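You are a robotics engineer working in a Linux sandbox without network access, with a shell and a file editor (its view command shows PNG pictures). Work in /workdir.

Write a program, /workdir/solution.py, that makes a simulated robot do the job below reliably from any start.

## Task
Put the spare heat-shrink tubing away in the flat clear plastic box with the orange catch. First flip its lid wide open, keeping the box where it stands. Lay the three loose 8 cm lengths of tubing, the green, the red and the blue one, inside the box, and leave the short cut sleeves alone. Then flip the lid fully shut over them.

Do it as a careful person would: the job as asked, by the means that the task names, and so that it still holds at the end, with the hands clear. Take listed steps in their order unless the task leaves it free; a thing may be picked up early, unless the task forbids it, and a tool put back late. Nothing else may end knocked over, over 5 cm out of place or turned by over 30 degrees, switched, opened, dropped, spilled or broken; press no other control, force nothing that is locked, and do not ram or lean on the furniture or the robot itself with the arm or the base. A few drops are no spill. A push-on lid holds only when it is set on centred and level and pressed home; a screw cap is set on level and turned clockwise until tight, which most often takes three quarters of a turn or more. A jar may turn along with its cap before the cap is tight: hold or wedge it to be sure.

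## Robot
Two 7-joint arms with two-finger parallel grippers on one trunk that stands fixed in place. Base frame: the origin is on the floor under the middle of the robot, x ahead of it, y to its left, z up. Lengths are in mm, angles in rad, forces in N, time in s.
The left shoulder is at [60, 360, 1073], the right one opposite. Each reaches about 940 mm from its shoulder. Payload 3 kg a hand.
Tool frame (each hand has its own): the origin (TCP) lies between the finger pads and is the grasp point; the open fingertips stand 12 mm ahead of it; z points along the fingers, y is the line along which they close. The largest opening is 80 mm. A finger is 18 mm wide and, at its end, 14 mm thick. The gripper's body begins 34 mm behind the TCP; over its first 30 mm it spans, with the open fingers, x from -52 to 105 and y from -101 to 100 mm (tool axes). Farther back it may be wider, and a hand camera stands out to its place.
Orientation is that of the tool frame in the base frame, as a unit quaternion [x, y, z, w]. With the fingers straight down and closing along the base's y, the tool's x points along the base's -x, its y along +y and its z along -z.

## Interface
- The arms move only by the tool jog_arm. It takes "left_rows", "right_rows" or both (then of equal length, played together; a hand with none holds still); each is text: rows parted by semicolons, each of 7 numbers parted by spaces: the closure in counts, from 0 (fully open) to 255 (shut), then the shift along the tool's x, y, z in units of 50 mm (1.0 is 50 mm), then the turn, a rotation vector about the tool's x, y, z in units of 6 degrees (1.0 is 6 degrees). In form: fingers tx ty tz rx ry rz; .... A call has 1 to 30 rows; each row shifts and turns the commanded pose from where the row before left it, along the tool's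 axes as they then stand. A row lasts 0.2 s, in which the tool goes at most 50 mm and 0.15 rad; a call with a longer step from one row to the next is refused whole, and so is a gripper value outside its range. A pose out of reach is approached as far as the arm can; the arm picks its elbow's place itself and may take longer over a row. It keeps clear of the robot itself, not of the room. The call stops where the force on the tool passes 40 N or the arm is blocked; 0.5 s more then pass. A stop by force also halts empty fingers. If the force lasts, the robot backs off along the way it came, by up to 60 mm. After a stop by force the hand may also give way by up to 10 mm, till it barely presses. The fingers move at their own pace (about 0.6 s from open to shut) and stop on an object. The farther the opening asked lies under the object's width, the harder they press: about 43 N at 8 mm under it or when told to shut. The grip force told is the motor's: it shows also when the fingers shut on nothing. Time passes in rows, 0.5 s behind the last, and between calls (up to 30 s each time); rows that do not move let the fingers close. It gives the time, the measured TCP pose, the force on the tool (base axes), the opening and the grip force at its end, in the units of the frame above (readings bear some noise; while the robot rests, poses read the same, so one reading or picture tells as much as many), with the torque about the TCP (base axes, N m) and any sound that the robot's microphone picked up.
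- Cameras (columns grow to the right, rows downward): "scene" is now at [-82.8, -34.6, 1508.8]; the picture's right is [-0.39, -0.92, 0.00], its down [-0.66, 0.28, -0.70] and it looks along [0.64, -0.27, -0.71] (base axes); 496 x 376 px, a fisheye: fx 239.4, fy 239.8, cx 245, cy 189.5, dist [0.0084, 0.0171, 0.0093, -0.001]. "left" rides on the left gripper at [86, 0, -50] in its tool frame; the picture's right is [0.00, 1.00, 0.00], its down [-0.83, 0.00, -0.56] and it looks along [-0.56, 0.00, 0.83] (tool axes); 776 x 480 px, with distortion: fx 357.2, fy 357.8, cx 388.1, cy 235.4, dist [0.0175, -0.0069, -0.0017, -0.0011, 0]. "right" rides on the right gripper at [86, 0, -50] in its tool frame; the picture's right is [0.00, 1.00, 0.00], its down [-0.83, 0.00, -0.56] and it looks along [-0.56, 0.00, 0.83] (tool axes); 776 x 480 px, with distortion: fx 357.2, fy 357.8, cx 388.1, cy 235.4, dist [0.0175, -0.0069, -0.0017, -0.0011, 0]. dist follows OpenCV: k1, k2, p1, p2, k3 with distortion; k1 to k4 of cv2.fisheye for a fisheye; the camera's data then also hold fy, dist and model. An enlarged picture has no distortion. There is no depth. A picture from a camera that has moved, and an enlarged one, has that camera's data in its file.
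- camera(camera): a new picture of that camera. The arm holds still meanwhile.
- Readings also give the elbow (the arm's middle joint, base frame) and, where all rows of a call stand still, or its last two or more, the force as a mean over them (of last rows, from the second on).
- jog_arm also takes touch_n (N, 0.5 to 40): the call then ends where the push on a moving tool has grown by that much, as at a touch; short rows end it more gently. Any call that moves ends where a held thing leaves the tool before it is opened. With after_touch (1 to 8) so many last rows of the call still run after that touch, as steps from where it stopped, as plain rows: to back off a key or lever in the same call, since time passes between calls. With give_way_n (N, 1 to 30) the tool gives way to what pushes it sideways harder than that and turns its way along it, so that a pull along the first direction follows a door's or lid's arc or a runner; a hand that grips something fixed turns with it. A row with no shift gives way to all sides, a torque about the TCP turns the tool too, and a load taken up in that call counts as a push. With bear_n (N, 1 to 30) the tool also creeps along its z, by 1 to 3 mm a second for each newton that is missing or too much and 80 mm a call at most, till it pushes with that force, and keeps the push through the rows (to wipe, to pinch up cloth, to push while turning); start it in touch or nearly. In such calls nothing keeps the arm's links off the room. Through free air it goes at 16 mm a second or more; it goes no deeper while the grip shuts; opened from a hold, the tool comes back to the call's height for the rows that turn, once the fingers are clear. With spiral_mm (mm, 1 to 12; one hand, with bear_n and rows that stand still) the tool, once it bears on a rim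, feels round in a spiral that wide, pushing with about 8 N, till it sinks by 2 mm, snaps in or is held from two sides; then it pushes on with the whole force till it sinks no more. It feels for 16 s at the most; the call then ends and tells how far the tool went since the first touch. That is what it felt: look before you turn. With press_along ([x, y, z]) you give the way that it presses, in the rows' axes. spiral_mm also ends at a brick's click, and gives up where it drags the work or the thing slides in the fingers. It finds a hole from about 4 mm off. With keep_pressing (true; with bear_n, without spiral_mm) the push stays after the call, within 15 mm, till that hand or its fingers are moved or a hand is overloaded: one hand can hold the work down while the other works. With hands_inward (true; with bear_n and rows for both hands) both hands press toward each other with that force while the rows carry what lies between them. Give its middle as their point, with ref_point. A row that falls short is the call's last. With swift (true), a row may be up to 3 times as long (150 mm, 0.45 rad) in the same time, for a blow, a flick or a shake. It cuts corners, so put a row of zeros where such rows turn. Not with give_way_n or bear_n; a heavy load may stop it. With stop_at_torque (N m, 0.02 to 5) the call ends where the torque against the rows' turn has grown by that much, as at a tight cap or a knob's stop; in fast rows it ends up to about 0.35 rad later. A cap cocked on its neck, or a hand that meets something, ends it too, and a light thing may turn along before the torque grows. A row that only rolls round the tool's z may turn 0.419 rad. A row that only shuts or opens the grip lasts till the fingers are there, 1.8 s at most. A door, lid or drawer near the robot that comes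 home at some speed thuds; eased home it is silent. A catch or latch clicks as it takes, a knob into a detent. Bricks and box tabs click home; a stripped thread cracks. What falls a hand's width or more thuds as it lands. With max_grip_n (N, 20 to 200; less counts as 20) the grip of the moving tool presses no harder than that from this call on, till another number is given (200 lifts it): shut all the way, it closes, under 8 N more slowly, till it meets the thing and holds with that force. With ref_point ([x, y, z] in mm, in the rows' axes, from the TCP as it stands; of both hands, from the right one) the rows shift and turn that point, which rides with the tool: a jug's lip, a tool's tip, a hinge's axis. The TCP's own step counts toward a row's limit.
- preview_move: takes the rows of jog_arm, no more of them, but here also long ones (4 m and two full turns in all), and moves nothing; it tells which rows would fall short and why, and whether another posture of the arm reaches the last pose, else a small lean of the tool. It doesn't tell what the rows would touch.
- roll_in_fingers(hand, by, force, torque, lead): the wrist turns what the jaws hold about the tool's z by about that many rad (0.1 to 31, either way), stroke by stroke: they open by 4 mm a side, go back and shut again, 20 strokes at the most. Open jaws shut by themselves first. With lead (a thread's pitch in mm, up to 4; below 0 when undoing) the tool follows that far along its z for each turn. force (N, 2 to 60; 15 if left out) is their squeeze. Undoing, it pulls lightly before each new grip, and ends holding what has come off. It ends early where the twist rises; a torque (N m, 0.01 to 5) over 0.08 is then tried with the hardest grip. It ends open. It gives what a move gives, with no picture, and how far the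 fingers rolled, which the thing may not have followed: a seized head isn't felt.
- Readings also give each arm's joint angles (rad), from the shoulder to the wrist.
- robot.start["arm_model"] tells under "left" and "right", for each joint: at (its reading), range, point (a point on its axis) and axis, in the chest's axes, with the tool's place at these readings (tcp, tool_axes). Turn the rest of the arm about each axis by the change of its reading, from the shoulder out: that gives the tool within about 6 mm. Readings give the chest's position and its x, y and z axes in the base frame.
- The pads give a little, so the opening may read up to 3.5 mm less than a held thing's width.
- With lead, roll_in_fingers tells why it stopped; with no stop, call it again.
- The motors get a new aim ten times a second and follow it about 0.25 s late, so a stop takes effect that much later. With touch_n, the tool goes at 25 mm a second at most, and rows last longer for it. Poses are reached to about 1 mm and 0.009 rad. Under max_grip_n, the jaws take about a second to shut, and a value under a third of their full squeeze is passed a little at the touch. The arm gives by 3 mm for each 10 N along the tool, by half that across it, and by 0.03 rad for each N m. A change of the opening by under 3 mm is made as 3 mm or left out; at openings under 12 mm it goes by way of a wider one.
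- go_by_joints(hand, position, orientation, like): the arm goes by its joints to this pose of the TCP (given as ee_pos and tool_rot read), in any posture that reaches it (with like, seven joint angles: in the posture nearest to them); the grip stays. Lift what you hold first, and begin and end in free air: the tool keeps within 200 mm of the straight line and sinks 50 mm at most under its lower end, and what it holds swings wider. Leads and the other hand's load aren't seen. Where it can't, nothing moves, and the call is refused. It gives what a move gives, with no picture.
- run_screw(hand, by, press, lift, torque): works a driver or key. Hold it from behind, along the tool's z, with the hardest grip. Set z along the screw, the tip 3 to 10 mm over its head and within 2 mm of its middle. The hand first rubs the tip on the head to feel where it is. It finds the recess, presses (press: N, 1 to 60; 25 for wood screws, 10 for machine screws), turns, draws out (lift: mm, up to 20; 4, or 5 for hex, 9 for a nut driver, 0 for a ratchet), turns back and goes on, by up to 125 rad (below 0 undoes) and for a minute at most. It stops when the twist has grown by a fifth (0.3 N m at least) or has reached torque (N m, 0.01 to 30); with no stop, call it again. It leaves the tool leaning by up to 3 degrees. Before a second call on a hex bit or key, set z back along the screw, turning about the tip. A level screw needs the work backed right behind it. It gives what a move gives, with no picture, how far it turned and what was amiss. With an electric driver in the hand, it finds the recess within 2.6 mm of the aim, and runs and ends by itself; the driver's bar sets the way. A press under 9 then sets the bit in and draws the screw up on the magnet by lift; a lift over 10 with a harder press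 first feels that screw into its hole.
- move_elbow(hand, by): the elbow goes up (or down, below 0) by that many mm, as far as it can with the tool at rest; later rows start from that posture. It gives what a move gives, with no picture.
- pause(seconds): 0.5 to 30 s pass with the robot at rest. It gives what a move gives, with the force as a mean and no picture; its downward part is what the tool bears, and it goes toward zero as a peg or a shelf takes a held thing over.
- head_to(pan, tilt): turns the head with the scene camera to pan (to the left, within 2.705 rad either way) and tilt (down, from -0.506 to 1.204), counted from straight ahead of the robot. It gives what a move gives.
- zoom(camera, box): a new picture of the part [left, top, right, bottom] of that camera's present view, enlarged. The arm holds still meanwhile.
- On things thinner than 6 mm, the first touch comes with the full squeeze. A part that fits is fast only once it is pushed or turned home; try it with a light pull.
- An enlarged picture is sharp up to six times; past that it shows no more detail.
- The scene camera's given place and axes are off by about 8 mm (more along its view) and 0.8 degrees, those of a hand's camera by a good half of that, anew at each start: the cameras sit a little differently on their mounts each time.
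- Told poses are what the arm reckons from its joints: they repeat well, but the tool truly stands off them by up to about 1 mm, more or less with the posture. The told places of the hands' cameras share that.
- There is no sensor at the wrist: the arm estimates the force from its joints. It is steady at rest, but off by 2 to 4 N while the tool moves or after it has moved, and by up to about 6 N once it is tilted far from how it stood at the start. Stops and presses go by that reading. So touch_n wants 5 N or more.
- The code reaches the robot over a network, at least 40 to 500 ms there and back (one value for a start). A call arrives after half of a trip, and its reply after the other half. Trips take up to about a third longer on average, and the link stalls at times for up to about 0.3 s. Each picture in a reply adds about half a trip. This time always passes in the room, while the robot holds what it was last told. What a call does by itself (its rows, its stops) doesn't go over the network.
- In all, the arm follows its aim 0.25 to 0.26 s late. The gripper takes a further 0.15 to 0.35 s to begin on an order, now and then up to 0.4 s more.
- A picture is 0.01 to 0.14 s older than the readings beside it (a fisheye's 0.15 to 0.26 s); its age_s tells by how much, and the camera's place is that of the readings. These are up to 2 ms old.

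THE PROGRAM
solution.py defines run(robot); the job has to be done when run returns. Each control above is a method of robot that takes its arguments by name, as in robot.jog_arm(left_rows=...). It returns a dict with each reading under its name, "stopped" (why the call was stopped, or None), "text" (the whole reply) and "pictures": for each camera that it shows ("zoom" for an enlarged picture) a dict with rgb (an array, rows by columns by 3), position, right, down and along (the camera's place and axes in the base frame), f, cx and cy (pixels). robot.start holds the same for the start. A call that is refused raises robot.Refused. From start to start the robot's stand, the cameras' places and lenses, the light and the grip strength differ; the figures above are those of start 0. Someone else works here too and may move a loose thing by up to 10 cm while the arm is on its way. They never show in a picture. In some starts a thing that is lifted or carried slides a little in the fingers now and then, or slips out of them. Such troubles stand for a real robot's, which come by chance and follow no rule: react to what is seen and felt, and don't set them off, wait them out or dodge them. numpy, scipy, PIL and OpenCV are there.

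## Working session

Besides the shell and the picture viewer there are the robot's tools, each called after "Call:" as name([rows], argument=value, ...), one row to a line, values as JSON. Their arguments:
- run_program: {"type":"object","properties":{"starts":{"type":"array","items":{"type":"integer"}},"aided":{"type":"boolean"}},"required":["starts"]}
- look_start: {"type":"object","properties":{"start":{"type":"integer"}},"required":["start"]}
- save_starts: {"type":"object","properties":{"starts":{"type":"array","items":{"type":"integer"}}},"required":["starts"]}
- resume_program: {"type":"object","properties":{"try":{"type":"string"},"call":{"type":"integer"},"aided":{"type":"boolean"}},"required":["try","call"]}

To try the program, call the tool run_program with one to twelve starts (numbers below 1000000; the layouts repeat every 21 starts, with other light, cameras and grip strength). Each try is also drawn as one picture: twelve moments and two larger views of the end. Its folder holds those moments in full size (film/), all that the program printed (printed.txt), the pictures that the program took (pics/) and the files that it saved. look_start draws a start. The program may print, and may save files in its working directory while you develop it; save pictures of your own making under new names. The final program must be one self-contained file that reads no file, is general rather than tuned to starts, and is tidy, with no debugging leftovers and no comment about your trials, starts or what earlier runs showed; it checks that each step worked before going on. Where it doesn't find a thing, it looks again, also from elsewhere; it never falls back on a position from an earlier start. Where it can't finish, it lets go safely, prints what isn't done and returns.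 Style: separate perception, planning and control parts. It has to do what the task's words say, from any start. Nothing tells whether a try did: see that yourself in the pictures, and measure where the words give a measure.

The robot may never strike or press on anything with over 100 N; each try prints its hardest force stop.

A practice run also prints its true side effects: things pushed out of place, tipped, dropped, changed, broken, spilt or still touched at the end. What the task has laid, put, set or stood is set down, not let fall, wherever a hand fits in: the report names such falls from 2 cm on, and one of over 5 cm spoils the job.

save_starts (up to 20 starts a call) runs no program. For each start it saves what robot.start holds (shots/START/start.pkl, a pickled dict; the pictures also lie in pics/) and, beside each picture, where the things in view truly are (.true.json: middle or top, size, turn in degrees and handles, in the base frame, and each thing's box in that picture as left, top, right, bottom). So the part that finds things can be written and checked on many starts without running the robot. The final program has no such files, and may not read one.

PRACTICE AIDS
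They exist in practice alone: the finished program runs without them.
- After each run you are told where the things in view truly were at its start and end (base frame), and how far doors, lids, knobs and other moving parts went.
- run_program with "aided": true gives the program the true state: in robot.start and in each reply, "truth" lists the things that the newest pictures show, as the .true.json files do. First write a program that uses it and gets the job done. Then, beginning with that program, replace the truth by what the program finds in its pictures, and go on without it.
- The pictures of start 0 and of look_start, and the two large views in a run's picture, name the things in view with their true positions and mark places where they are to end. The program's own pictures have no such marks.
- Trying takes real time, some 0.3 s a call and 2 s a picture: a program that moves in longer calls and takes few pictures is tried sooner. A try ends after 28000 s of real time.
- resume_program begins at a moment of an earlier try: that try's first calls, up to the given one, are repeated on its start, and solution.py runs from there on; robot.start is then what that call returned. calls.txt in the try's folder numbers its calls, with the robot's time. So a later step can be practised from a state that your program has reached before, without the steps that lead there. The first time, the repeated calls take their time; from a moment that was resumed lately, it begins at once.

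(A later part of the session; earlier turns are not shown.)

Call:
run_program(starts=[210,211,212,213,214,215,216,217,218,219,220,221])

```text
start 210: the program ran to its end; ended at 299 s after 181 calls; force stops 0; side effects: none; picture: runs/024_start210/film.png
truly, at the start (base frame, mm): tubing box lid middle [751.0, -50.0, 841.0], turned to 18.6 degrees (shut 0.0, open 110.0); wide heat-shrink tubing middle [770.0, -270.0, 803.0], turned -90.0 degrees; tubing box top [750.0, -50.0, 802.0], turned -90.0 degrees; medium heat-shrink tubing middle [770.0, 170.0, 803.0], turned -90.0 degrees; medium heat-shrink tubing middle [850.0, -210.0, 803.0], turned 0.0 degrees; wide heat-shrink tubing middle [716.0, -48.0, 806.0], turned 1.0 degrees
truly, at the end (base frame, mm): tubing box lid middle [755.0, -51.0, 825.0], turned to -0.0 degrees (shut 0.0, open 110.0); wide heat-shrink tubing middle [757.0, -72.0, 809.0], turned 119.0 degrees; tubing box top [756.0, -51.0, 802.0], turned -90.0 degrees; medium heat-shrink tubing middle [760.0, -38.0, 808.0], turned 130.0 degrees; medium heat-shrink tubing middle [755.0, -50.0, 811.0], turned -54.0 degrees; tubing box middle [756.0, -51.0, 812.0], turned -90.0 degrees; wide heat-shrink tubing middle [722.0, -49.0, 806.0], turned 1.0 degrees; narrow heat-shrink tubing middle [773.0, -55.0, 804.0], turned 1.0 degrees; narrow heat-shrink tubing middle [785.0, -50.0, 804.0], turned 0.0 degrees; tweezers leaf middle [923.0, -316.0, 807.0], turned to 5.0 degrees (shut 5.0, open 0.0); curved tweezers middle [923.0, -316.0, 803.0], turned -90.0 degrees; video chip middle [1009.0, -228.0, 811.0], turned -90.0 degrees; flux brush middle [959.0, -5.0, 807.0], turned -28.0 degrees; thin heat-shrink sleeve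 middle [938.0, -402.0, 803.0], turned -70.0 degrees; phase trimmer wheel middle [1036.0, -300.0, 810.0], turned to -0.0 degrees (shut -130.0, open 130.0); upright blue capacitor middle [1063.0, -239.0, 824.0], turned to -0.0 degrees (shut 0.0, open 68.0)
truly, parts that move: tubing box lid turns from 0 (shut) to 110 (open) degrees: 18.6 at the start, -0 to 106.8 on the way, -0 at the end; tweezers leaf turns from 5 (shut) to 0 (open) degrees: 5 at the start, 5 to 5 on the way, 5 at the end; board power switch slides from 0 (shut) to 6 (open) mm: 0 at the start, 0 to 0 on the way, 0 at the end; upright blue capacitor turns from 0 (shut) to 68 (open) degrees: -0 at the start, -0 to -0 on the way, -0 at the end; phase trimmer wheel turns from -130 (shut) to 130 (open) degrees: -0 at the start, -0 to -0 on the way, -0 at the end
Done: the three tubes lie in the box and its lid is shut.

start 211: the program ran to its end; ended at 244 s after 181 calls; force stops 0; side effects: none; picture: runs/024_start211/film.png
truly, at the start (base frame, mm): tubing box lid middle [701.0, 50.0, 841.0], turned to 18.6 degrees (shut 0.0, open 110.0); wide heat-shrink tubing middle [720.0, -170.0, 803.0], turned -90.0 degrees; tubing box top [700.0, 50.0, 802.0], turned -90.0 degrees; medium heat-shrink tubing middle [720.0, 270.0, 803.0], turned -90.0 degrees; medium heat-shrink tubing middle [800.0, -110.0, 803.0], turned 0.0 degrees; wide heat-shrink tubing middle [666.0, 52.0, 806.0], turned 1.0 degrees; tubing box middle [700.0, 50.0, 812.0], turned -90.0 degrees; narrow heat-shrink tubing middle [717.0, 47.0, 804.0], turned 1.0 degrees; narrow heat-shrink tubing middle [729.0, 52.0, 804.0], turned 0.0 degrees; tweezers leaf middle [873.0, -216.0, 807.0], turned to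 5.0 degrees (shut 5.0, open 0.0); curved tweezers middle [873.0, -216.0, 803.0], turned -90.0 degrees; fine heat-shrink sleeve middle [860.0, -302.0, 803.0], turned -15.0 degrees; thin heat-shrink sleeve middle [888.0, -302.0, 803.0], turned -70.0 degrees
truly, at the end (base frame, mm): tubing box lid middle [704.0, 50.0, 825.0], turned to -0.0 degrees (shut 0.0, open 110.0); wide heat-shrink tubing middle [707.0, 29.0, 809.0], turned 121.0 degrees; tubing box top [706.0, 50.0, 802.0], turned -90.0 degrees; medium heat-shrink tubing middle [704.0, 63.0, 811.0], turned -59.0 degrees; medium heat-shrink tubing middle [704.0, 51.0, 811.0], turned -58.0 degrees; tubing box middle [706.0, 50.0, 812.0], turned -90.0 degrees; wide heat-shrink tubing middle [671.0, 52.0, 806.0], turned 1.0 degrees; narrow heat-shrink tubing middle [722.0, 46.0, 804.0], turned 2.0 degrees; narrow heat-shrink tubing middle [735.0, 51.0, 804.0], turned 0.0 degrees; tweezers leaf middle [873.0, -216.0, 807.0], turned to 5.0 degrees (shut 5.0, open 0.0); curved tweezers middle [873.0, -216.0, 803.0], turned -90.0 degrees; flux brush middle [909.0, 95.0, 807.0], turned -28.0 degrees; fine heat-shrink sleeve middle [860.0, -302.0, 803.0], turned -15.0 degrees; thin heat-shrink sleeve middle [888.0, -302.0, 803.0], turned -70.0 degrees; processor chip middle [950.0, -292.0, 811.0], turned -90.0 degrees; console circuit board middle [993.0, -221.0, 819.0], turned -90.0 degrees
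truly, parts that move: tubing box lid turns from 0 (shut) to 110 (open) degrees: 18.6 at the start, -0 to 107 on the way, -0 at the end; tweezers leaf turns from 5 (shut) to 0 (open) degrees: 5 at the start, 5 to 5 on the way, 5 at the end; upright blue capacitor turns from 0 (shut) to 68 (open) degrees: -0 at the start, -0 to -0 on the way, -0 at the end; phase trimmer wheel turns from -130 (shut) to 130 (open) degrees: -0 at the start, -0 to -0 on the way, -0 at the end
Done: the three tubes lie in the box and its lid is shut.

start 212: the program ran to its end; ended at 229 s after 182 calls; force stops 0; side effects: none; picture: runs/024_start212/film.png
truly, at the start (base frame, mm): tubing box lid middle [701.0, 0.0, 841.0], turned to 18.6 degrees (shut 0.0, open 110.0); wide heat-shrink tubing middle [720.0, -220.0, 803.0], turned -90.0 degrees; tubing box top [700.0, 0.0, 802.0], turned -90.0 degrees; medium heat-shrink tubing middle [720.0, 220.0, 803.0], turned -90.0 degrees; medium heat-shrink tubing middle [800.0, -160.0, 803.0], turned 0.0 degrees; wide heat-shrink tubing middle [666.0, 2.0, 806.0], turned 1.0 degrees; tubing box middle [700.0, 0.0, 812.0], turned -90.0 degrees; narrow heat-shrink tubing middle [717.0, -4.0, 804.0], turned 1.0 degrees; narrow heat-shrink tubing middle [729.0, 1.0, 804.0], turned 0.0 degrees; tweezers leaf middle [873.0, -266.0, 807.0], turned to 5.0 degrees (shut 5.0, open 0.0); curved tweezers middle [873.0, -266.0, 803.0], turned -90.0 degrees; fine heat-shrink sleeve middle [860.0, -352.0, 803.0], turned -15.0 degrees; thin heat-shrink sleeve middle [866.0, -382.0, 803.0], turned -125.0 degrees; thin heat-shrink sleeve middle [888.0, -352.0, 803.0], turned -70.0 degrees
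truly, at the end (base frame, mm): tubing box lid middle [705.0, -1.0, 825.0], turned to -0.0 degrees (shut 0.0, open 110.0); wide heat-shrink tubing middle [708.0, -23.0, 809.0], turned 120.0 degrees; tubing box top [707.0, -1.0, 802.0], turned -89.0 degrees; medium heat-shrink tubing middle [706.0, 13.0, 811.0], turned -58.0 degrees; medium heat-shrink tubing middle [704.0, -2.0, 811.0], turned -58.0 degrees; tubing box middle [707.0, -1.0, 812.0], turned -89.0 degrees; wide heat-shrink tubing middle [672.0, 0.0, 806.0], turned 1.0 degrees; narrow heat-shrink tubing middle [723.0, -5.0, 804.0], turned 2.0 degrees; narrow heat-shrink tubing middle [736.0, 0.0, 804.0], turned 1.0 degrees; tweezers leaf middle [873.0, -266.0, 807.0], turned to 5.0 degrees (shut 5.0, open 0.0); curved tweezers middle [873.0, -266.0, 803.0], turned -90.0 degrees; video chip middle [959.0, -178.0, 811.0], turned -90.0 degrees; flux brush middle [909.0, 45.0, 807.0], turned -28.0 degrees; phase trimmer wheel middle [986.0, -250.0, 810.0], turned to -0.0 degrees (shut -130.0, open 130.0); upright blue capacitor middle [1013.0, -189.0, 824.0], turned to -0.0 degrees (shut 0.0, open 68.0); bus buffer chip middle [979.0, -281.0, 811.0], turned -90.0 degrees
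truly, parts that move: tubing box lid turns from 0 (shut) to 110 (open) degrees: 18.6 at the start, -0 to 106.6 on the way, -0 at the end; tweezers leaf turns from 5 (shut) to 0 (open) degrees: 5 at the start, 5 to 5 on the way, 5 at the end; upright blue capacitor turns from 0 (shut) to 68 (open) degrees: -0 at the start, -0 to -0 on the way, -0 at the end; phase trimmer wheel turns from -130 (shut) to 130 (open) degrees: -0 at the start, -0 to -0 on the way, -0 at the end
Done: the three tubes lie in the box and its lid is shut.

start 213: the program ran to its end; ended at 228 s after 182 calls; force stops 0; side effects: none; picture: runs/024_start213/film.png
truly, at the start (base frame, mm): tubing box lid middle [751.0, -50.0, 841.0], turned to 18.6 degrees (shut 0.0, open 110.0); wide heat-shrink tubing middle [770.0, -270.0, 803.0], turned -90.0 degrees; tubing box top [750.0, -50.0, 802.0], turned -90.0 degrees; medium heat-shrink tubing middle [770.0, 170.0, 803.0], turned -90.0 degrees; medium heat-shrink tubing middle [850.0, -210.0, 803.0], turned 0.0 degrees; tubing box middle [750.0, -50.0, 812.0], turned -90.0 degrees
truly, at the end (base frame, mm): tubing box lid middle [758.0, -50.0, 825.0], turned to -0.0 degrees (shut 0.0, open 110.0); wide heat-shrink tubing middle [759.0, -67.0, 811.0], turned -58.0 degrees; tubing box top [760.0, -50.0, 802.0], turned -89.0 degrees; medium heat-shrink tubing middle [758.0, -34.0, 811.0], turned -58.0 degrees; medium heat-shrink tubing middle [758.0, -50.0, 811.0], turned -59.0 degrees; tubing box middle [760.0, -50.0, 812.0], turned -89.0 degrees; wide heat-shrink tubing middle [725.0, -49.0, 806.0], turned 1.0 degrees; narrow heat-shrink tubing middle [776.0, -54.0, 804.0], turned 2.0 degrees; narrow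 heat-shrink tubing middle [789.0, -49.0, 804.0], turned 1.0 degrees; tweezers leaf middle [923.0, -316.0, 807.0], turned to 5.0 degrees (shut 5.0, open 0.0); curved tweezers middle [923.0, -316.0, 803.0], turned -90.0 degrees; flux brush middle [959.0, -5.0, 807.0], turned -28.0 degrees; thin heat-shrink sleeve middle [938.0, -402.0, 803.0], turned -70.0 degrees; processor chip middle [1000.0, -392.0, 811.0], turned -90.0 degrees; console circuit board middle [1043.0, -321.0, 819.0], turned -90.0 degrees; wide heat-shrink sleeve middle [934.0, -472.0, 805.0], turned -80.0 degrees
truly, parts that move: tubing box lid turns from 0 (shut) to 110 (open) degrees: 18.6 at the start, -0 to 105.5 on the way, -0 at the end; tweezers leaf turns from 5 (shut) to 0 (open) degrees: 5 at the start, 5 to 5 on the way, 5 at the end; upright blue capacitor turns from 0 (shut) to 68 (open) degrees: -0 at the start, -0 to -0 on the way, -0 at the end; phase trimmer wheel turns from -130 (shut) to 130 (open) degrees: -0 at the start, -0 to -0 on the way, -0 at the end
Done: the three tubes lie in the box and its lid is shut.

start 214: the program ran to its end; ended at 306 s after 181 calls; force stops 1, the hardest at 40 N; side effects: none; picture: runs/024_start214/film.png
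truly, at the start (base frame, mm): tubing box lid middle [701.0, 50.0, 841.0], turned to 18.6 degrees (shut 0.0, open 110.0); wide heat-shrink tubing middle [720.0, -170.0, 803.0], turned -90.0 degrees; tubing box top [700.0, 50.0, 802.0], turned -90.0 degrees; medium heat-shrink tubing middle [720.0, 270.0, 803.0], turned -90.0 degrees; medium heat-shrink tubing middle [800.0, -110.0, 803.0], turned 0.0 degrees; fine heat-shrink sleeve middle [860.0, -302.0, 803.0], turned -15.0 degrees; tweezers leaf middle [873.0, -216.0, 807.0], turned to 5.0 degrees (shut 5.0, open 0.0); curved tweezers middle [873.0, -216.0, 803.0], turned -90.0 degrees; thin heat-shrink sleeve middle [866.0, -332.0, 803.0], turned -125.0 degrees; thin heat-shrink sleeve middle [888.0, -302.0, 803.0], turned -70.0 degrees; wide heat-shrink tubing middle [666.0, 52.0, 806.0], turned 1.0 degrees; wide heat-shrink sleeve middle [884.0, -372.0, 805.0], turned -80.0 degrees; wide heat-shrink sleeve middle [868.0, -410.0, 805.0], turned -25.0 degrees; tubing box middle [700.0, 50.0, 812.0], turned -90.0 degrees
truly, at the end (base frame, mm): tubing box lid middle [706.0, 51.0, 825.0], turned to -0.0 degrees (shut 0.0, open 110.0); wide heat-shrink tubing middle [707.0, 34.0, 808.0], turned -44.0 degrees; tubing box top [708.0, 51.0, 802.0], turned -89.0 degrees; medium heat-shrink tubing middle [707.0, 66.0, 811.0], turned -57.0 degrees; medium heat-shrink tubing middle [709.0, 53.0, 808.0], turned -44.0 degrees; tubing box middle [708.0, 51.0, 812.0], turned -89.0 degrees; wide heat-shrink tubing middle [672.0, 54.0, 806.0], turned 0.0 degrees; narrow heat-shrink tubing middle [724.0, 48.0, 804.0], turned 2.0 degrees; narrow heat-shrink tubing middle [737.0, 53.0, 804.0], turned 1.0 degrees; tweezers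 leaf middle [873.0, -216.0, 807.0], turned to 5.0 degrees (shut 5.0, open 0.0); curved tweezers middle [873.0, -216.0, 803.0], turned -90.0 degrees; video chip middle [959.0, -128.0, 811.0], turned -90.0 degrees; flux brush middle [909.0, 95.0, 807.0], turned -28.0 degrees; phase trimmer wheel middle [986.0, -200.0, 810.0], turned to -0.0 degrees (shut -130.0, open 130.0); upright blue capacitor middle [1013.0, -139.0, 824.0], turned to -0.0 degrees (shut 0.0, open 68.0); bus buffer chip middle [979.0, -231.0, 811.0], turned -90.0 degrees
truly, parts that move: tubing box lid turns from 0 (shut) to 110 (open) degrees: 18.6 at the start, -0 to 106 on the way, -0 at the end; tweezers leaf turns from 5 (shut) to 0 (open) degrees: 5 at the start, 5 to 5 on the way, 5 at the end; upright blue capacitor turns from 0 (shut) to 68 (open) degrees: -0 at the start, -0 to -0 on the way, -0 at the end; phase trimmer wheel turns from -130 (shut) to 130 (open) degrees: -0 at the start, -0 to -0 on the way, -0 at the end
Done: the three tubes lie in the box and its lid is shut.

start 215: the program ran to its end; ended at 218 s after 182 calls; force stops 0; side effects: none; picture: runs/024_start215/film.png
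truly, at the start (base frame, mm): tubing box lid middle [701.0, 0.0, 841.0], turned to 18.6 degrees (shut 0.0, open 110.0); wide heat-shrink tubing middle [720.0, -220.0, 803.0], turned -90.0 degrees; tubing box top [700.0, 0.0, 802.0], turned -90.0 degrees; medium heat-shrink tubing middle [720.0, 220.0, 803.0], turned -90.0 degrees; medium heat-shrink tubing middle [800.0, -160.0, 803.0], turned 0.0 degrees; tubing box middle [700.0, 0.0, 812.0], turned -90.0 degrees; narrow heat-shrink tubing middle [717.0, -3.0, 804.0], turned 1.0 degrees; narrow heat-shrink tubing middle [729.0, 2.0, 804.0], turned 0.0 degrees
truly, at the end (base frame, mm): tubing box lid middle [708.0, 0.0, 825.0], turned to -0.0 degrees (shut 0.0, open 110.0); wide heat-shrink tubing middle [710.0, -21.0, 809.0], turned 120.0 degrees; tubing box top [709.0, 0.0, 802.0], turned -89.0 degrees; medium heat-shrink tubing middle [708.0, 13.0, 811.0], turned -58.0 degrees; medium heat-shrink tubing middle [707.0, 0.0, 811.0], turned -58.0 degrees; tubing box middle [709.0, 0.0, 812.0], turned -89.0 degrees; wide heat-shrink tubing middle [674.0, 2.0, 806.0], turned 1.0 degrees; narrow heat-shrink tubing middle [726.0, -3.0, 804.0], turned 2.0 degrees; narrow heat-shrink tubing middle [738.0, 2.0, 804.0], turned 1.0 degrees; tweezers leaf middle [873.0, -266.0, 807.0], turned to 5.0 degrees (shut 5.0, open 0.0); curved tweezers middle [873.0, -266.0, 803.0], turned -90.0 degrees; video chip middle [959.0, -178.0, 811.0], turned -90.0 degrees; flux brush middle [909.0, 45.0, 807.0], turned -28.0 degrees; thin heat-shrink sleeve middle [888.0, -352.0, 803.0], turned -70.0 degrees; phase trimmer wheel middle [986.0, -250.0, 810.0], turned to -0.0 degrees (shut -130.0, open 130.0); bus buffer chip middle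 [979.0, -280.0, 811.0], turned -90.0 degrees
truly, parts that move: tubing box lid turns from 0 (shut) to 110 (open) degrees: 18.6 at the start, -0 to 104.5 on the way, -0 at the end; tweezers leaf turns from 5 (shut) to 0 (open) degrees: 5 at the start, 5 to 5 on the way, 5 at the end; upright blue capacitor turns from 0 (shut) to 68 (open) degrees: -0 at the start, -0 to -0 on the way, -0 at the end; phase trimmer wheel turns from -130 (shut) to 130 (open) degrees: -0 at the start, -0 to -0 on the way, -0 at the end
Done: the three tubes lie in the box and its lid is shut.

start 216: the program ran to its end; ended at 236 s after 180 calls; force stops 0; side effects: none; picture: runs/024_start216/film.png
truly, at the start (base frame, mm): tubing box lid middle [751.0, -50.0, 841.0], turned to 18.6 degrees (shut 0.0, open 110.0); wide heat-shrink tubing middle [770.0, -270.0, 803.0], turned -90.0 degrees; tubing box top [750.0, -50.0, 802.0], turned -90.0 degrees; medium heat-shrink tubing middle [770.0, 170.0, 803.0], turned -90.0 degrees; medium heat-shrink tubing middle [850.0, -210.0, 803.0], turned 0.0 degrees; wide heat-shrink tubing middle [716.0, -48.0, 806.0], turned 1.0 degrees; tubing box middle [750.0, -50.0, 812.0], turned -90.0 degrees; narrow heat-shrink tubing middle [767.0, -53.0, 804.0], turned 1.0 degrees; narrow heat-shrink tubing middle [779.0, -48.0, 804.0], turned 0.0 degrees
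truly, at the end (base frame, mm): tubing box lid middle [757.0, -51.0, 825.0], turned to -0.0 degrees (shut 0.0, open 110.0); wide heat-shrink tubing middle [757.0, -71.0, 809.0], turned -46.0 degrees; tubing box top [758.0, -51.0, 802.0], turned -90.0 degrees; medium heat-shrink tubing middle [757.0, -33.0, 811.0], turned -59.0 degrees; medium heat-shrink tubing middle [756.0, -52.0, 811.0], turned -59.0 degrees; tubing box middle [758.0, -51.0, 812.0], turned -90.0 degrees; wide heat-shrink tubing middle [723.0, -49.0, 806.0], turned 0.0 degrees; narrow heat-shrink tubing middle [775.0, -55.0, 804.0], turned 1.0 degrees; narrow heat-shrink tubing middle [787.0, -50.0, 804.0], turned 0.0 degrees; tweezers leaf middle [923.0, -316.0, 807.0], turned to 5.0 degrees (shut 5.0, open 0.0); curved tweezers middle [923.0, -316.0, 803.0], turned -90.0 degrees; video chip middle [1009.0, -228.0, 811.0], turned -90.0 degrees; flux brush middle [959.0, -5.0, 807.0], turned -28.0 degrees; phase trimmer wheel middle [1036.0, -300.0, 810.0], turned to -0.0 degrees (shut -130.0, open 130.0); upright blue capacitor middle [1063.0, -239.0, 824.0], turned to -0.0 degrees (shut 0.0, open 68.0); bus buffer chip middle [1029.0, -330.0, 811.0], turned -90.0 degrees
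truly, parts that move: tubing box lid turns from 0 (shut) to 110 (open) degrees: 18.6 at the start, -0 to 106.8 on the way, -0 at the end; tweezers leaf turns from 5 (shut) to 0 (open) degrees: 5 at the start, 5 to 5 on the way, 5 at the end; upright blue capacitor turns from 0 (shut) to 68 (open) degrees: -0 at the start, -0 to -0 on the way, -0 at the end; phase trimmer wheel turns from -130 (shut) to 130 (open) degrees: -0 at the start, -0 to -0 on the way, -0 at the end
Done: the three tubes lie in the box and its lid is shut.

start 217: the program ran to its end; ended at 217 s after 181 calls; force stops 0; side effects: none; picture: runs/024_start217/film.png
truly, at the start (base frame, mm): tubing box lid middle [701.0, 50.0, 841.0], turned to 18.6 degrees (shut 0.0, open 110.0); wide heat-shrink tubing middle [720.0, -170.0, 803.0], turned -90.0 degrees; tubing box top [700.0, 50.0, 802.0], turned -90.0 degrees; medium heat-shrink tubing middle [720.0, 270.0, 803.0], turned -90.0 degrees; medium heat-shrink tubing middle [800.0, -110.0, 803.0], turned 0.0 degrees; wide heat-shrink tubing middle [666.0, 52.0, 806.0], turned 1.0 degrees; tubing box middle [700.0, 50.0, 812.0], turned -90.0 degrees; narrow heat-shrink tubing middle [717.0, 46.0, 804.0], turned 1.0 degrees; narrow heat-shrink tubing middle [729.0, 51.0, 804.0], turned 0.0 degrees; tweezers leaf middle [873.0, -216.0, 807.0], turned to 5.0 degrees (shut 5.0, open 0.0); curved tweezers middle [873.0, -216.0, 803.0], turned -90.0 degrees
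truly, at the end (base frame, mm): tubing box lid middle [702.0, 50.0, 825.0], turned to -0.0 degrees (shut 0.0, open 110.0); wide heat-shrink tubing middle [704.0, 29.0, 809.0], turned 122.0 degrees; tubing box top [704.0, 50.0, 802.0], turned -90.0 degrees; medium heat-shrink tubing middle [703.0, 65.0, 811.0], turned -58.0 degrees; medium heat-shrink tubing middle [709.0, 48.0, 808.0], turned 123.0 degrees; tubing box middle [704.0, 50.0, 812.0], turned -90.0 degrees; wide heat-shrink tubing middle [669.0, 51.0, 806.0], turned 1.0 degrees; narrow heat-shrink tubing middle [721.0, 47.0, 804.0], turned 2.0 degrees; narrow heat-shrink tubing middle [733.0, 52.0, 804.0], turned 1.0 degrees; tweezers leaf middle [873.0, -216.0, 807.0], turned to 5.0 degrees (shut 5.0, open 0.0); curved tweezers middle [873.0, -216.0, 803.0], turned -90.0 degrees; video chip middle [959.0, -128.0, 811.0], turned -90.0 degrees; flux brush middle [909.0, 95.0, 807.0], turned -28.0 degrees; thin heat-shrink sleeve middle [888.0, -302.0, 803.0], turned -70.0 degrees; phase trimmer wheel middle [986.0, -200.0, 810.0], turned to -0.0 degrees (shut -130.0, open 130.0); bus buffer chip middle [979.0, -231.0, 811.0], turned -90.0 degrees
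truly, parts that move: tubing box lid turns from 0 (shut) to 110 (open) degrees: 18.6 at the start, -0 to 107.7 on the way, -0 at the end; tweezers leaf turns from 5 (shut) to 0 (open) degrees: 5 at the start, 5 to 5 on the way, 5 at the end; upright blue capacitor turns from 0 (shut) to 68 (open) degrees: -0 at the start, -0 to -0 on the way, -0 at the end; phase trimmer wheel turns from -130 (shut) to 130 (open) degrees: -0 at the start, -0 to -0 on the way, -0 at the end
Done: the three tubes lie in the box and its lid is shut.

start 218: the program ran to its end; ended at 220 s after 180 calls; force stops 0; side effects: none; picture: runs/024_start218/film.png
truly, at the start (base frame, mm): tubing box lid middle [701.0, 0.0, 841.0], turned to 18.6 degrees (shut 0.0, open 110.0); wide heat-shrink tubing middle [720.0, -220.0, 803.0], turned -90.0 degrees; tubing box top [700.0, 0.0, 802.0], turned -90.0 degrees; medium heat-shrink tubing middle [720.0, 220.0, 803.0], turned -90.0 degrees; medium heat-shrink tubing middle [800.0, -160.0, 803.0], turned 0.0 degrees; wide heat-shrink tubing middle [666.0, 2.0, 806.0], turned 1.0 degrees; tubing box middle [700.0, 0.0, 812.0], turned -90.0 degrees; narrow heat-shrink tubing middle [717.0, -3.0, 804.0], turned 1.0 degrees; narrow heat-shrink tubing middle [729.0, 2.0, 804.0], turned 0.0 degrees; tweezers leaf middle [873.0, -266.0, 807.0], turned to 5.0 degrees (shut 5.0, open 0.0); curved tweezers middle [873.0, -266.0, 803.0], turned -90.0 degrees
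truly, at the end (base frame, mm): tubing box lid middle [705.0, 0.0, 825.0], turned to -0.0 degrees (shut 0.0, open 110.0); wide heat-shrink tubing middle [707.0, -19.0, 809.0], turned -45.0 degrees; tubing box top [706.0, 0.0, 802.0], turned -90.0 degrees; medium heat-shrink tubing middle [706.0, 13.0, 811.0], turned -58.0 degrees; medium heat-shrink tubing middle [707.0, 1.0, 811.0], turned -59.0 degrees; tubing box middle [706.0, 0.0, 812.0], turned -90.0 degrees; wide heat-shrink tubing middle [672.0, 2.0, 806.0], turned 1.0 degrees; narrow heat-shrink tubing middle [723.0, -4.0, 804.0], turned 1.0 degrees; narrow heat-shrink tubing middle [736.0, 1.0, 804.0], turned 0.0 degrees; tweezers leaf middle [873.0, -266.0, 807.0], turned to 5.0 degrees (shut 5.0, open 0.0); curved tweezers middle [873.0, -266.0, 803.0], turned -90.0 degrees; video chip middle [959.0, -178.0, 811.0], turned -90.0 degrees; flux brush middle [909.0, 45.0, 807.0], turned -28.0 degrees; phase trimmer wheel middle [986.0, -250.0, 810.0], turned to -0.0 degrees (shut -130.0, open 130.0); upright blue capacitor middle [1013.0, -189.0, 824.0], turned to -0.0 degrees (shut 0.0, open 68.0); bus buffer chip middle [979.0, -280.0, 811.0], turned -90.0 degrees
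truly, parts that move: tubing box lid turns from 0 (shut) to 110 (open) degrees: 18.6 at the start, -0 to 106.4 on the way, -0 at the end; tweezers leaf turns from 5 (shut) to 0 (open) degrees: 5 at the start, 5 to 5 on the way, 5 at the end; upright blue capacitor turns from 0 (shut) to 68 (open) degrees: -0 at the start, -0 to -0 on the way, -0 at the end; phase trimmer wheel turns from -130 (shut) to 130 (open) degrees: -0 at the start, -0 to -0 on the way, -0 at the end
Done: the three tubes lie in the box and its lid is shut.

start 219: the program ran to its end; ended at 222 s after 181 calls; force stops 0; side effects: none; picture: runs/024_start219/film.png
truly, at the start (base frame, mm): tubing box lid middle [751.0, -50.0, 841.0], turned to 18.6 degrees (shut 0.0, open 110.0); wide heat-shrink tubing middle [770.0, -270.0, 803.0], turned -90.0 degrees; tubing box top [750.0, -50.0, 802.0], turned -90.0 degrees; medium heat-shrink tubing middle [770.0, 170.0, 803.0], turned -90.0 degrees; medium heat-shrink tubing middle [850.0, -210.0, 803.0], turned 0.0 degrees; wide heat-shrink tubing middle [716.0, -48.0, 806.0], turned 1.0 degrees; tubing box middle [750.0, -50.0, 812.0], turned -90.0 degrees; narrow heat-shrink tubing middle [767.0, -53.0, 804.0], turned 1.0 degrees; narrow heat-shrink tubing middle [779.0, -48.0, 804.0], turned 0.0 degrees
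truly, at the end (base frame, mm): tubing box lid middle [756.0, -52.0, 825.0], turned to -0.0 degrees (shut 0.0, open 110.0); wide heat-shrink tubing middle [759.0, -71.0, 809.0], turned -44.0 degrees; tubing box top [758.0, -52.0, 802.0], turned -89.0 degrees; medium heat-shrink tubing middle [758.0, -39.0, 811.0], turned -58.0 degrees; medium heat-shrink tubing middle [758.0, -51.0, 811.0], turned -58.0 degrees; tubing box middle [758.0, -52.0, 812.0], turned -89.0 degrees; wide heat-shrink tubing middle [723.0, -50.0, 806.0], turned 1.0 degrees; narrow heat-shrink tubing middle [775.0, -56.0, 804.0], turned 2.0 degrees; narrow heat-shrink tubing middle [787.0, -51.0, 804.0], turned 1.0 degrees; tweezers leaf middle [923.0, -316.0, 807.0], turned to 5.0 degrees (shut 5.0, open 0.0); curved tweezers middle [923.0, -316.0, 803.0], turned -90.0 degrees; video chip middle [1009.0, -228.0, 811.0], turned -90.0 degrees; flux brush middle [959.0, -5.0, 807.0], turned -28.0 degrees; phase trimmer wheel middle [1036.0, -300.0, 810.0], turned to -0.0 degrees (shut -130.0, open 130.0); upright blue capacitor middle [1063.0, -239.0, 824.0], turned to -0.0 degrees (shut 0.0, open 68.0); bus buffer chip middle [1029.0, -330.0, 811.0], turned -90.0 degrees
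truly, parts that move: tubing box lid turns from 0 (shut) to 110 (open) degrees: 18.6 at the start, -0 to 106 on the way, -0 at the end; tweezers leaf turns from 5 (shut) to 0 (open) degrees: 5 at the start, 5 to 5 on the way, 5 at the end; upright blue capacitor turns from 0 (shut) to 68 (open) degrees: -0 at the start, -0 to -0 on the way, -0 at the end; phase trimmer wheel turns from -130 (shut) to 130 (open) degrees: -0 at the start, -0 to -0 on the way, -0 at the end
Done: the three tubes lie in the box and its lid is shut.

start 220: the program ran to its end; ended at 252 s after 179 calls; force stops 0; side effects: none; picture: runs/024_start220/film.png
truly, at the start (base frame, mm): tubing box lid middle [701.0, 50.0, 841.0], turned to 18.6 degrees (shut 0.0, open 110.0); wide heat-shrink tubing middle [720.0, -170.0, 803.0], turned -90.0 degrees; tubing box top [700.0, 50.0, 802.0], turned -90.0 degrees; medium heat-shrink tubing middle [720.0, 270.0, 803.0], turned -90.0 degrees; medium heat-shrink tubing middle [800.0, -110.0, 803.0], turned 0.0 degrees; tubing box middle [700.0, 50.0, 812.0], turned -90.0 degrees; narrow heat-shrink tubing middle [717.0, 46.0, 804.0], turned 1.0 degrees; narrow heat-shrink tubing middle [729.0, 51.0, 804.0], turned 0.0 degrees; tweezers leaf middle [873.0, -216.0, 807.0], turned to 5.0 degrees (shut 5.0, open 0.0); curved tweezers middle [873.0, -216.0, 803.0], turned -90.0 degrees
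truly, at the end (base frame, mm): tubing box lid middle [706.0, 51.0, 825.0], turned to -0.0 degrees (shut 0.0, open 110.0); wide heat-shrink tubing middle [707.0, 31.0, 809.0], turned -44.0 degrees; tubing box top [707.0, 51.0, 802.0], turned -89.0 degrees; medium heat-shrink tubing middle [705.0, 67.0, 811.0], turned -58.0 degrees; medium heat-shrink tubing middle [707.0, 50.0, 811.0], turned -58.0 degrees; tubing box middle [707.0, 51.0, 812.0], turned -89.0 degrees; wide heat-shrink tubing middle [672.0, 52.0, 806.0], turned 1.0 degrees; narrow heat-shrink tubing middle [724.0, 47.0, 804.0], turned 2.0 degrees; narrow heat-shrink tubing middle [736.0, 52.0, 804.0], turned 1.0 degrees; tweezers leaf middle [873.0, -216.0, 807.0], turned to 5.0 degrees (shut 5.0, open 0.0); curved tweezers middle [873.0, -216.0, 803.0], turned -90.0 degrees; flux brush middle [909.0, 95.0, 807.0], turned -28.0 degrees; thin heat-shrink sleeve middle [888.0, -302.0, 803.0], turned -70.0 degrees; bus buffer chip middle [979.0, -231.0, 811.0], turned -90.0 degrees; processor chip middle [949.0, -292.0, 811.0], turned -90.0 degrees; console circuit board middle [993.0, -221.0, 819.0], turned -90.0 degrees
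truly, parts that move: tubing box lid turns from 0 (shut) to 110 (open) degrees: 18.6 at the start, -0 to 106 on the way, -0 at the end; tweezers leaf turns from 5 (shut) to 0 (open) degrees: 5 at the start, 5 to 5 on the way, 5 at the end; upright blue capacitor turns from 0 (shut) to 68 (open) degrees: -0 at the start, -0 to -0 on the way, -0 at the end; phase trimmer wheel turns from -130 (shut) to 130 (open) degrees: -0 at the start, -0 to -0 on the way, -0 at the end
Done: the three tubes lie in the box and its lid is shut.

start 221: the program ran to its end; ended at 238 s after 182 calls; force stops 0; side effects: none; picture: runs/024_start221/film.png
truly, at the start (base frame, mm): tubing box lid middle [701.0, 0.0, 841.0], turned to 18.6 degrees (shut 0.0, open 110.0); wide heat-shrink tubing middle [720.0, -220.0, 803.0], turned -90.0 degrees; tubing box top [700.0, 0.0, 802.0], turned -90.0 degrees; medium heat-shrink tubing middle [720.0, 220.0, 803.0], turned -90.0 degrees; medium heat-shrink tubing middle [800.0, -160.0, 803.0], turned 0.0 degrees; wide heat-shrink tubing middle [666.0, 2.0, 806.0], turned 1.0 degrees; tubing box middle [700.0, 0.0, 812.0], turned -90.0 degrees; narrow heat-shrink tubing middle [717.0, -4.0, 804.0], turned 1.0 degrees; narrow heat-shrink tubing middle [729.0, 1.0, 804.0], turned 0.0 degrees; flux brush middle [909.0, 45.0, 807.0], turned -28.0 degrees
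truly, at the end (base frame, mm): tubing box lid middle [704.0, -1.0, 825.0], turned to -0.0 degrees (shut 0.0, open 110.0); wide heat-shrink tubing middle [706.0, -21.0, 809.0], turned -46.0 degrees; tubing box top [705.0, -1.0, 802.0], turned -90.0 degrees; medium heat-shrink tubing middle [704.0, 14.0, 811.0], turned -58.0 degrees; medium heat-shrink tubing middle [705.0, -1.0, 811.0], turned -58.0 degrees; tubing box middle [705.0, -1.0, 812.0], turned -90.0 degrees; wide heat-shrink tubing middle [671.0, 1.0, 806.0], turned 0.0 degrees; narrow heat-shrink tubing middle [722.0, -5.0, 804.0], turned 2.0 degrees; narrow heat-shrink tubing middle [735.0, 0.0, 804.0], turned 0.0 degrees; tweezers leaf middle [873.0, -266.0, 807.0], turned to 5.0 degrees (shut 5.0, open 0.0); curved tweezers middle [873.0, -266.0, 803.0], turned -90.0 degrees; video chip middle [959.0, -178.0, 811.0], turned -90.0 degrees; flux brush middle [909.0, 45.0, 807.0], turned -28.0 degrees; phase trimmer wheel middle [986.0, -250.0, 810.0], turned to -0.0 degrees (shut -130.0, open 130.0); upright blue capacitor middle [1013.0, -189.0, 824.0], turned to -0.0 degrees (shut 0.0, open 68.0); bus buffer chip middle [979.0, -281.0, 811.0], turned -90.0 degrees
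truly, parts that move: tubing box lid turns from 0 (shut) to 110 (open) degrees: 18.6 at the start, -0 to 106.9 on the way, -0 at the end; tweezers leaf turns from 5 (shut) to 0 (open) degrees: 5 at the start, 5 to 5 on the way, 5 at the end; upright blue capacitor turns from 0 (shut) to 68 (open) degrees: -0 at the start, -0 to -0 on the way, -0 at the end; phase trimmer wheel turns from -130 (shut) to 130 (open) degrees: -0 at the start, -0 to -0 on the way, -0 at the end
Done: the three tubes lie in the box and its lid is shut.
```

```bash
cd /workdir; tail -16 runs/024_start214/calls.txt; grep -n -i "stop\|force" runs/024_start214/calls.txt; echo; tail -16 runs/024_start211/calls.txt | tr '\n' ';'; cmp solution.py runs/024_start214/solution.py && echo same
```

```text
166 273.4 s preview_move
167 276.3 s jog_arm
168 280.9 s jog_arm
169 281.4 s preview_move
170 286.0 s jog_arm
171 286.5 s zoom
172 288.3 s jog_arm
173 288.8 s zoom
174 290.9 s jog_arm
175 295.1 s jog_arm
176 297.3 s jog_arm
177 298.8 s jog_arm
178 300.3 s jog_arm
179 300.8 s preview_move
180 305.0 s jog_arm
181 305.5 s zoom

166 216.9 s preview_move;167 219.2 s jog_arm;168 223.5 s jog_arm;169 223.7 s preview_move;170 228.0 s jog_arm;171 228.2 s zoom;172 229.7 s jog_arm;173 229.8 s zoom;174 231.5 s jog_arm;175 235.3 s jog_arm;176 237.2 s jog_arm;177 238.5 s jog_arm;178 239.4 s jog_arm;179 239.6 s preview_move;180 243.5 s jog_arm;181 243.7 s zoom;same
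```

View /workdir/runs/024_start214/film.png

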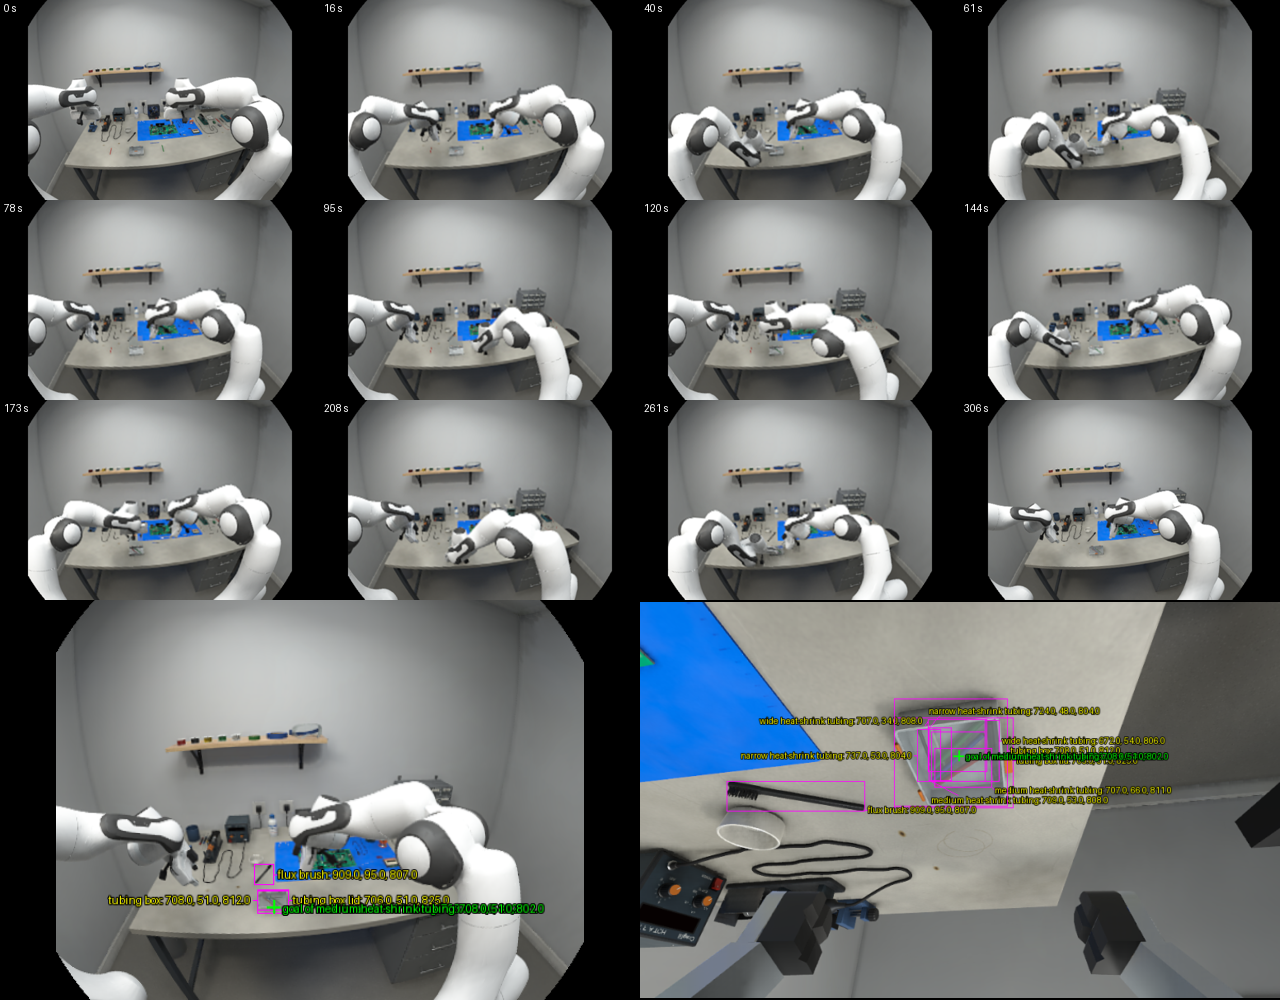

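```bash
cd /workdir; cp solution.py final_solution.bak; cat > solution.py <<'E'
def run(robot):
    s = robot.start
    print(s["stopped"], "|", s.get("heard"), "|", s["right_ee_pos"], s["right_wrist_force"])
E
```

```text
(no output)
```

Call:
resume_program(try="024_start214", call=177)

```text
start 214: the program ran to its end; ended at 299 s after 0 calls; force stops 1, the hardest at 40 N; side effects: tubing box lid is still touched; picture: runs/025_start214/film.png
truly, at the start (base frame, mm): tubing box lid middle [701.0, 50.0, 841.0], turned to 18.6 degrees (shut 0.0, open 110.0); wide heat-shrink tubing middle [720.0, -170.0, 803.0], turned -90.0 degrees; tubing box top [700.0, 50.0, 802.0], turned -90.0 degrees; medium heat-shrink tubing middle [720.0, 270.0, 803.0], turned -90.0 degrees; medium heat-shrink tubing middle [800.0, -110.0, 803.0], turned 0.0 degrees; fine heat-shrink sleeve middle [860.0, -302.0, 803.0], turned -15.0 degrees; tweezers leaf middle [873.0, -216.0, 807.0], turned to 5.0 degrees (shut 5.0, open 0.0); curved tweezers middle [873.0, -216.0, 803.0], turned -90.0 degrees; thin heat-shrink sleeve middle [866.0, -332.0, 803.0], turned -125.0 degrees; thin heat-shrink sleeve middle [888.0, -302.0, 803.0], turned -70.0 degrees; wide heat-shrink tubing middle [666.0, 52.0, 806.0], turned 1.0 degrees; wide heat-shrink sleeve middle [884.0, -372.0, 805.0], turned -80.0 degrees; wide heat-shrink sleeve middle [868.0, -410.0, 805.0], turned -25.0 degrees; tubing box middle [700.0, 50.0, 812.0], turned -90.0 degrees
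truly, at the end (base frame, mm): tubing box lid middle [706.0, 51.0, 825.0], turned to -0.0 degrees (shut 0.0, open 110.0); wide heat-shrink tubing middle [707.0, 34.0, 808.0], turned -44.0 degrees; tubing box top [708.0, 51.0, 802.0], turned -89.0 degrees; medium heat-shrink tubing middle [707.0, 66.0, 811.0], turned -57.0 degrees; medium heat-shrink tubing middle [709.0, 53.0, 808.0], turned -44.0 degrees; wide heat-shrink tubing middle [672.0, 54.0, 806.0], turned 0.0 degrees; tubing box middle [708.0, 51.0, 812.0], turned -89.0 degrees; narrow heat-shrink tubing middle [724.0, 48.0, 804.0], turned 2.0 degrees; narrow heat-shrink tubing middle [737.0, 53.0, 804.0], turned 1.0 degrees; flux brush middle [909.0, 95.0, 807.0], turned -28.0 degrees; tweezers leaf middle [873.0, -216.0, 807.0], turned to 5.0 degrees (shut 5.0, open 0.0); video chip middle [959.0, -128.0, 811.0], turned -90.0 degrees; solvent dish middle [1000.0, 135.0, 815.0], turned -90.0 degrees; curved tweezers middle [873.0, -216.0, 803.0], turned -90.0 degrees; upright blue capacitor middle [1013.0, -139.0, 824.0], turned to -0.0 degrees (shut 0.0, open 68.0); phase trimmer wheel middle [986.0, -200.0, 810.0], turned to -0.0 degrees (shut -130.0, open 130.0)
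truly, parts that move: tubing box lid turns from 0 (shut) to 110 (open) degrees: 18.6 at the start, -0 to 106 on the way, -0 at the end; tweezers leaf turns from 5 (shut) to 0 (open) degrees: 5 at the start, 5 to 5 on the way, 5 at the end; upright blue capacitor turns from 0 (shut) to 68 (open) degrees: -0 at the start, -0 to -0 on the way, -0 at the end; phase trimmer wheel turns from -130 (shut) to 130 (open) degrees: -0 at the start, -0 to -0 on the way, -0 at the end
stopped in row 3 (right hand): the force on the tool passed its limit at 40 N (the readings are from after the stop); the commanded pose is now the measured one | click | [676.1, 50.9, 840.2] [-0.3, -0.5, 0.9]
```

```bash
cd /workdir; cp final_solution.bak solution.py; cmp solution.py runs/024_start221/solution.py && echo restored; python -c "import solution; print(callable(solution.run))"
```

```text
restored
True
```

```bash
cd /workdir && wc -l solution.py && cmp solution.py final_solution.bak && echo "same as backup" && python3 -c "import ast;ast.parse(open('solution.py').read());print('parses')" && (grep -nE "open\(|pickle|truth|imwrite|imread|np\.load|np\.save" solution.py || echo "no file access / truth use"); ls -d runs/024_* | head -20; for f in $(find runs/024_* -name 'solution.py' | head -3); do cmp solution.py $f && echo "same as $f"; done
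```

```text
1146 solution.py
same as backup
parses
no file access / truth use
runs/024_start210
runs/024_start211
runs/024_start212
runs/024_start213
runs/024_start214
runs/024_start215
runs/024_start216
runs/024_start217
runs/024_start218
runs/024_start219
runs/024_start220
runs/024_start221
same as runs/024_start210/solution.py
same as runs/024_start211/solution.py
same as runs/024_start212/solution.py
```

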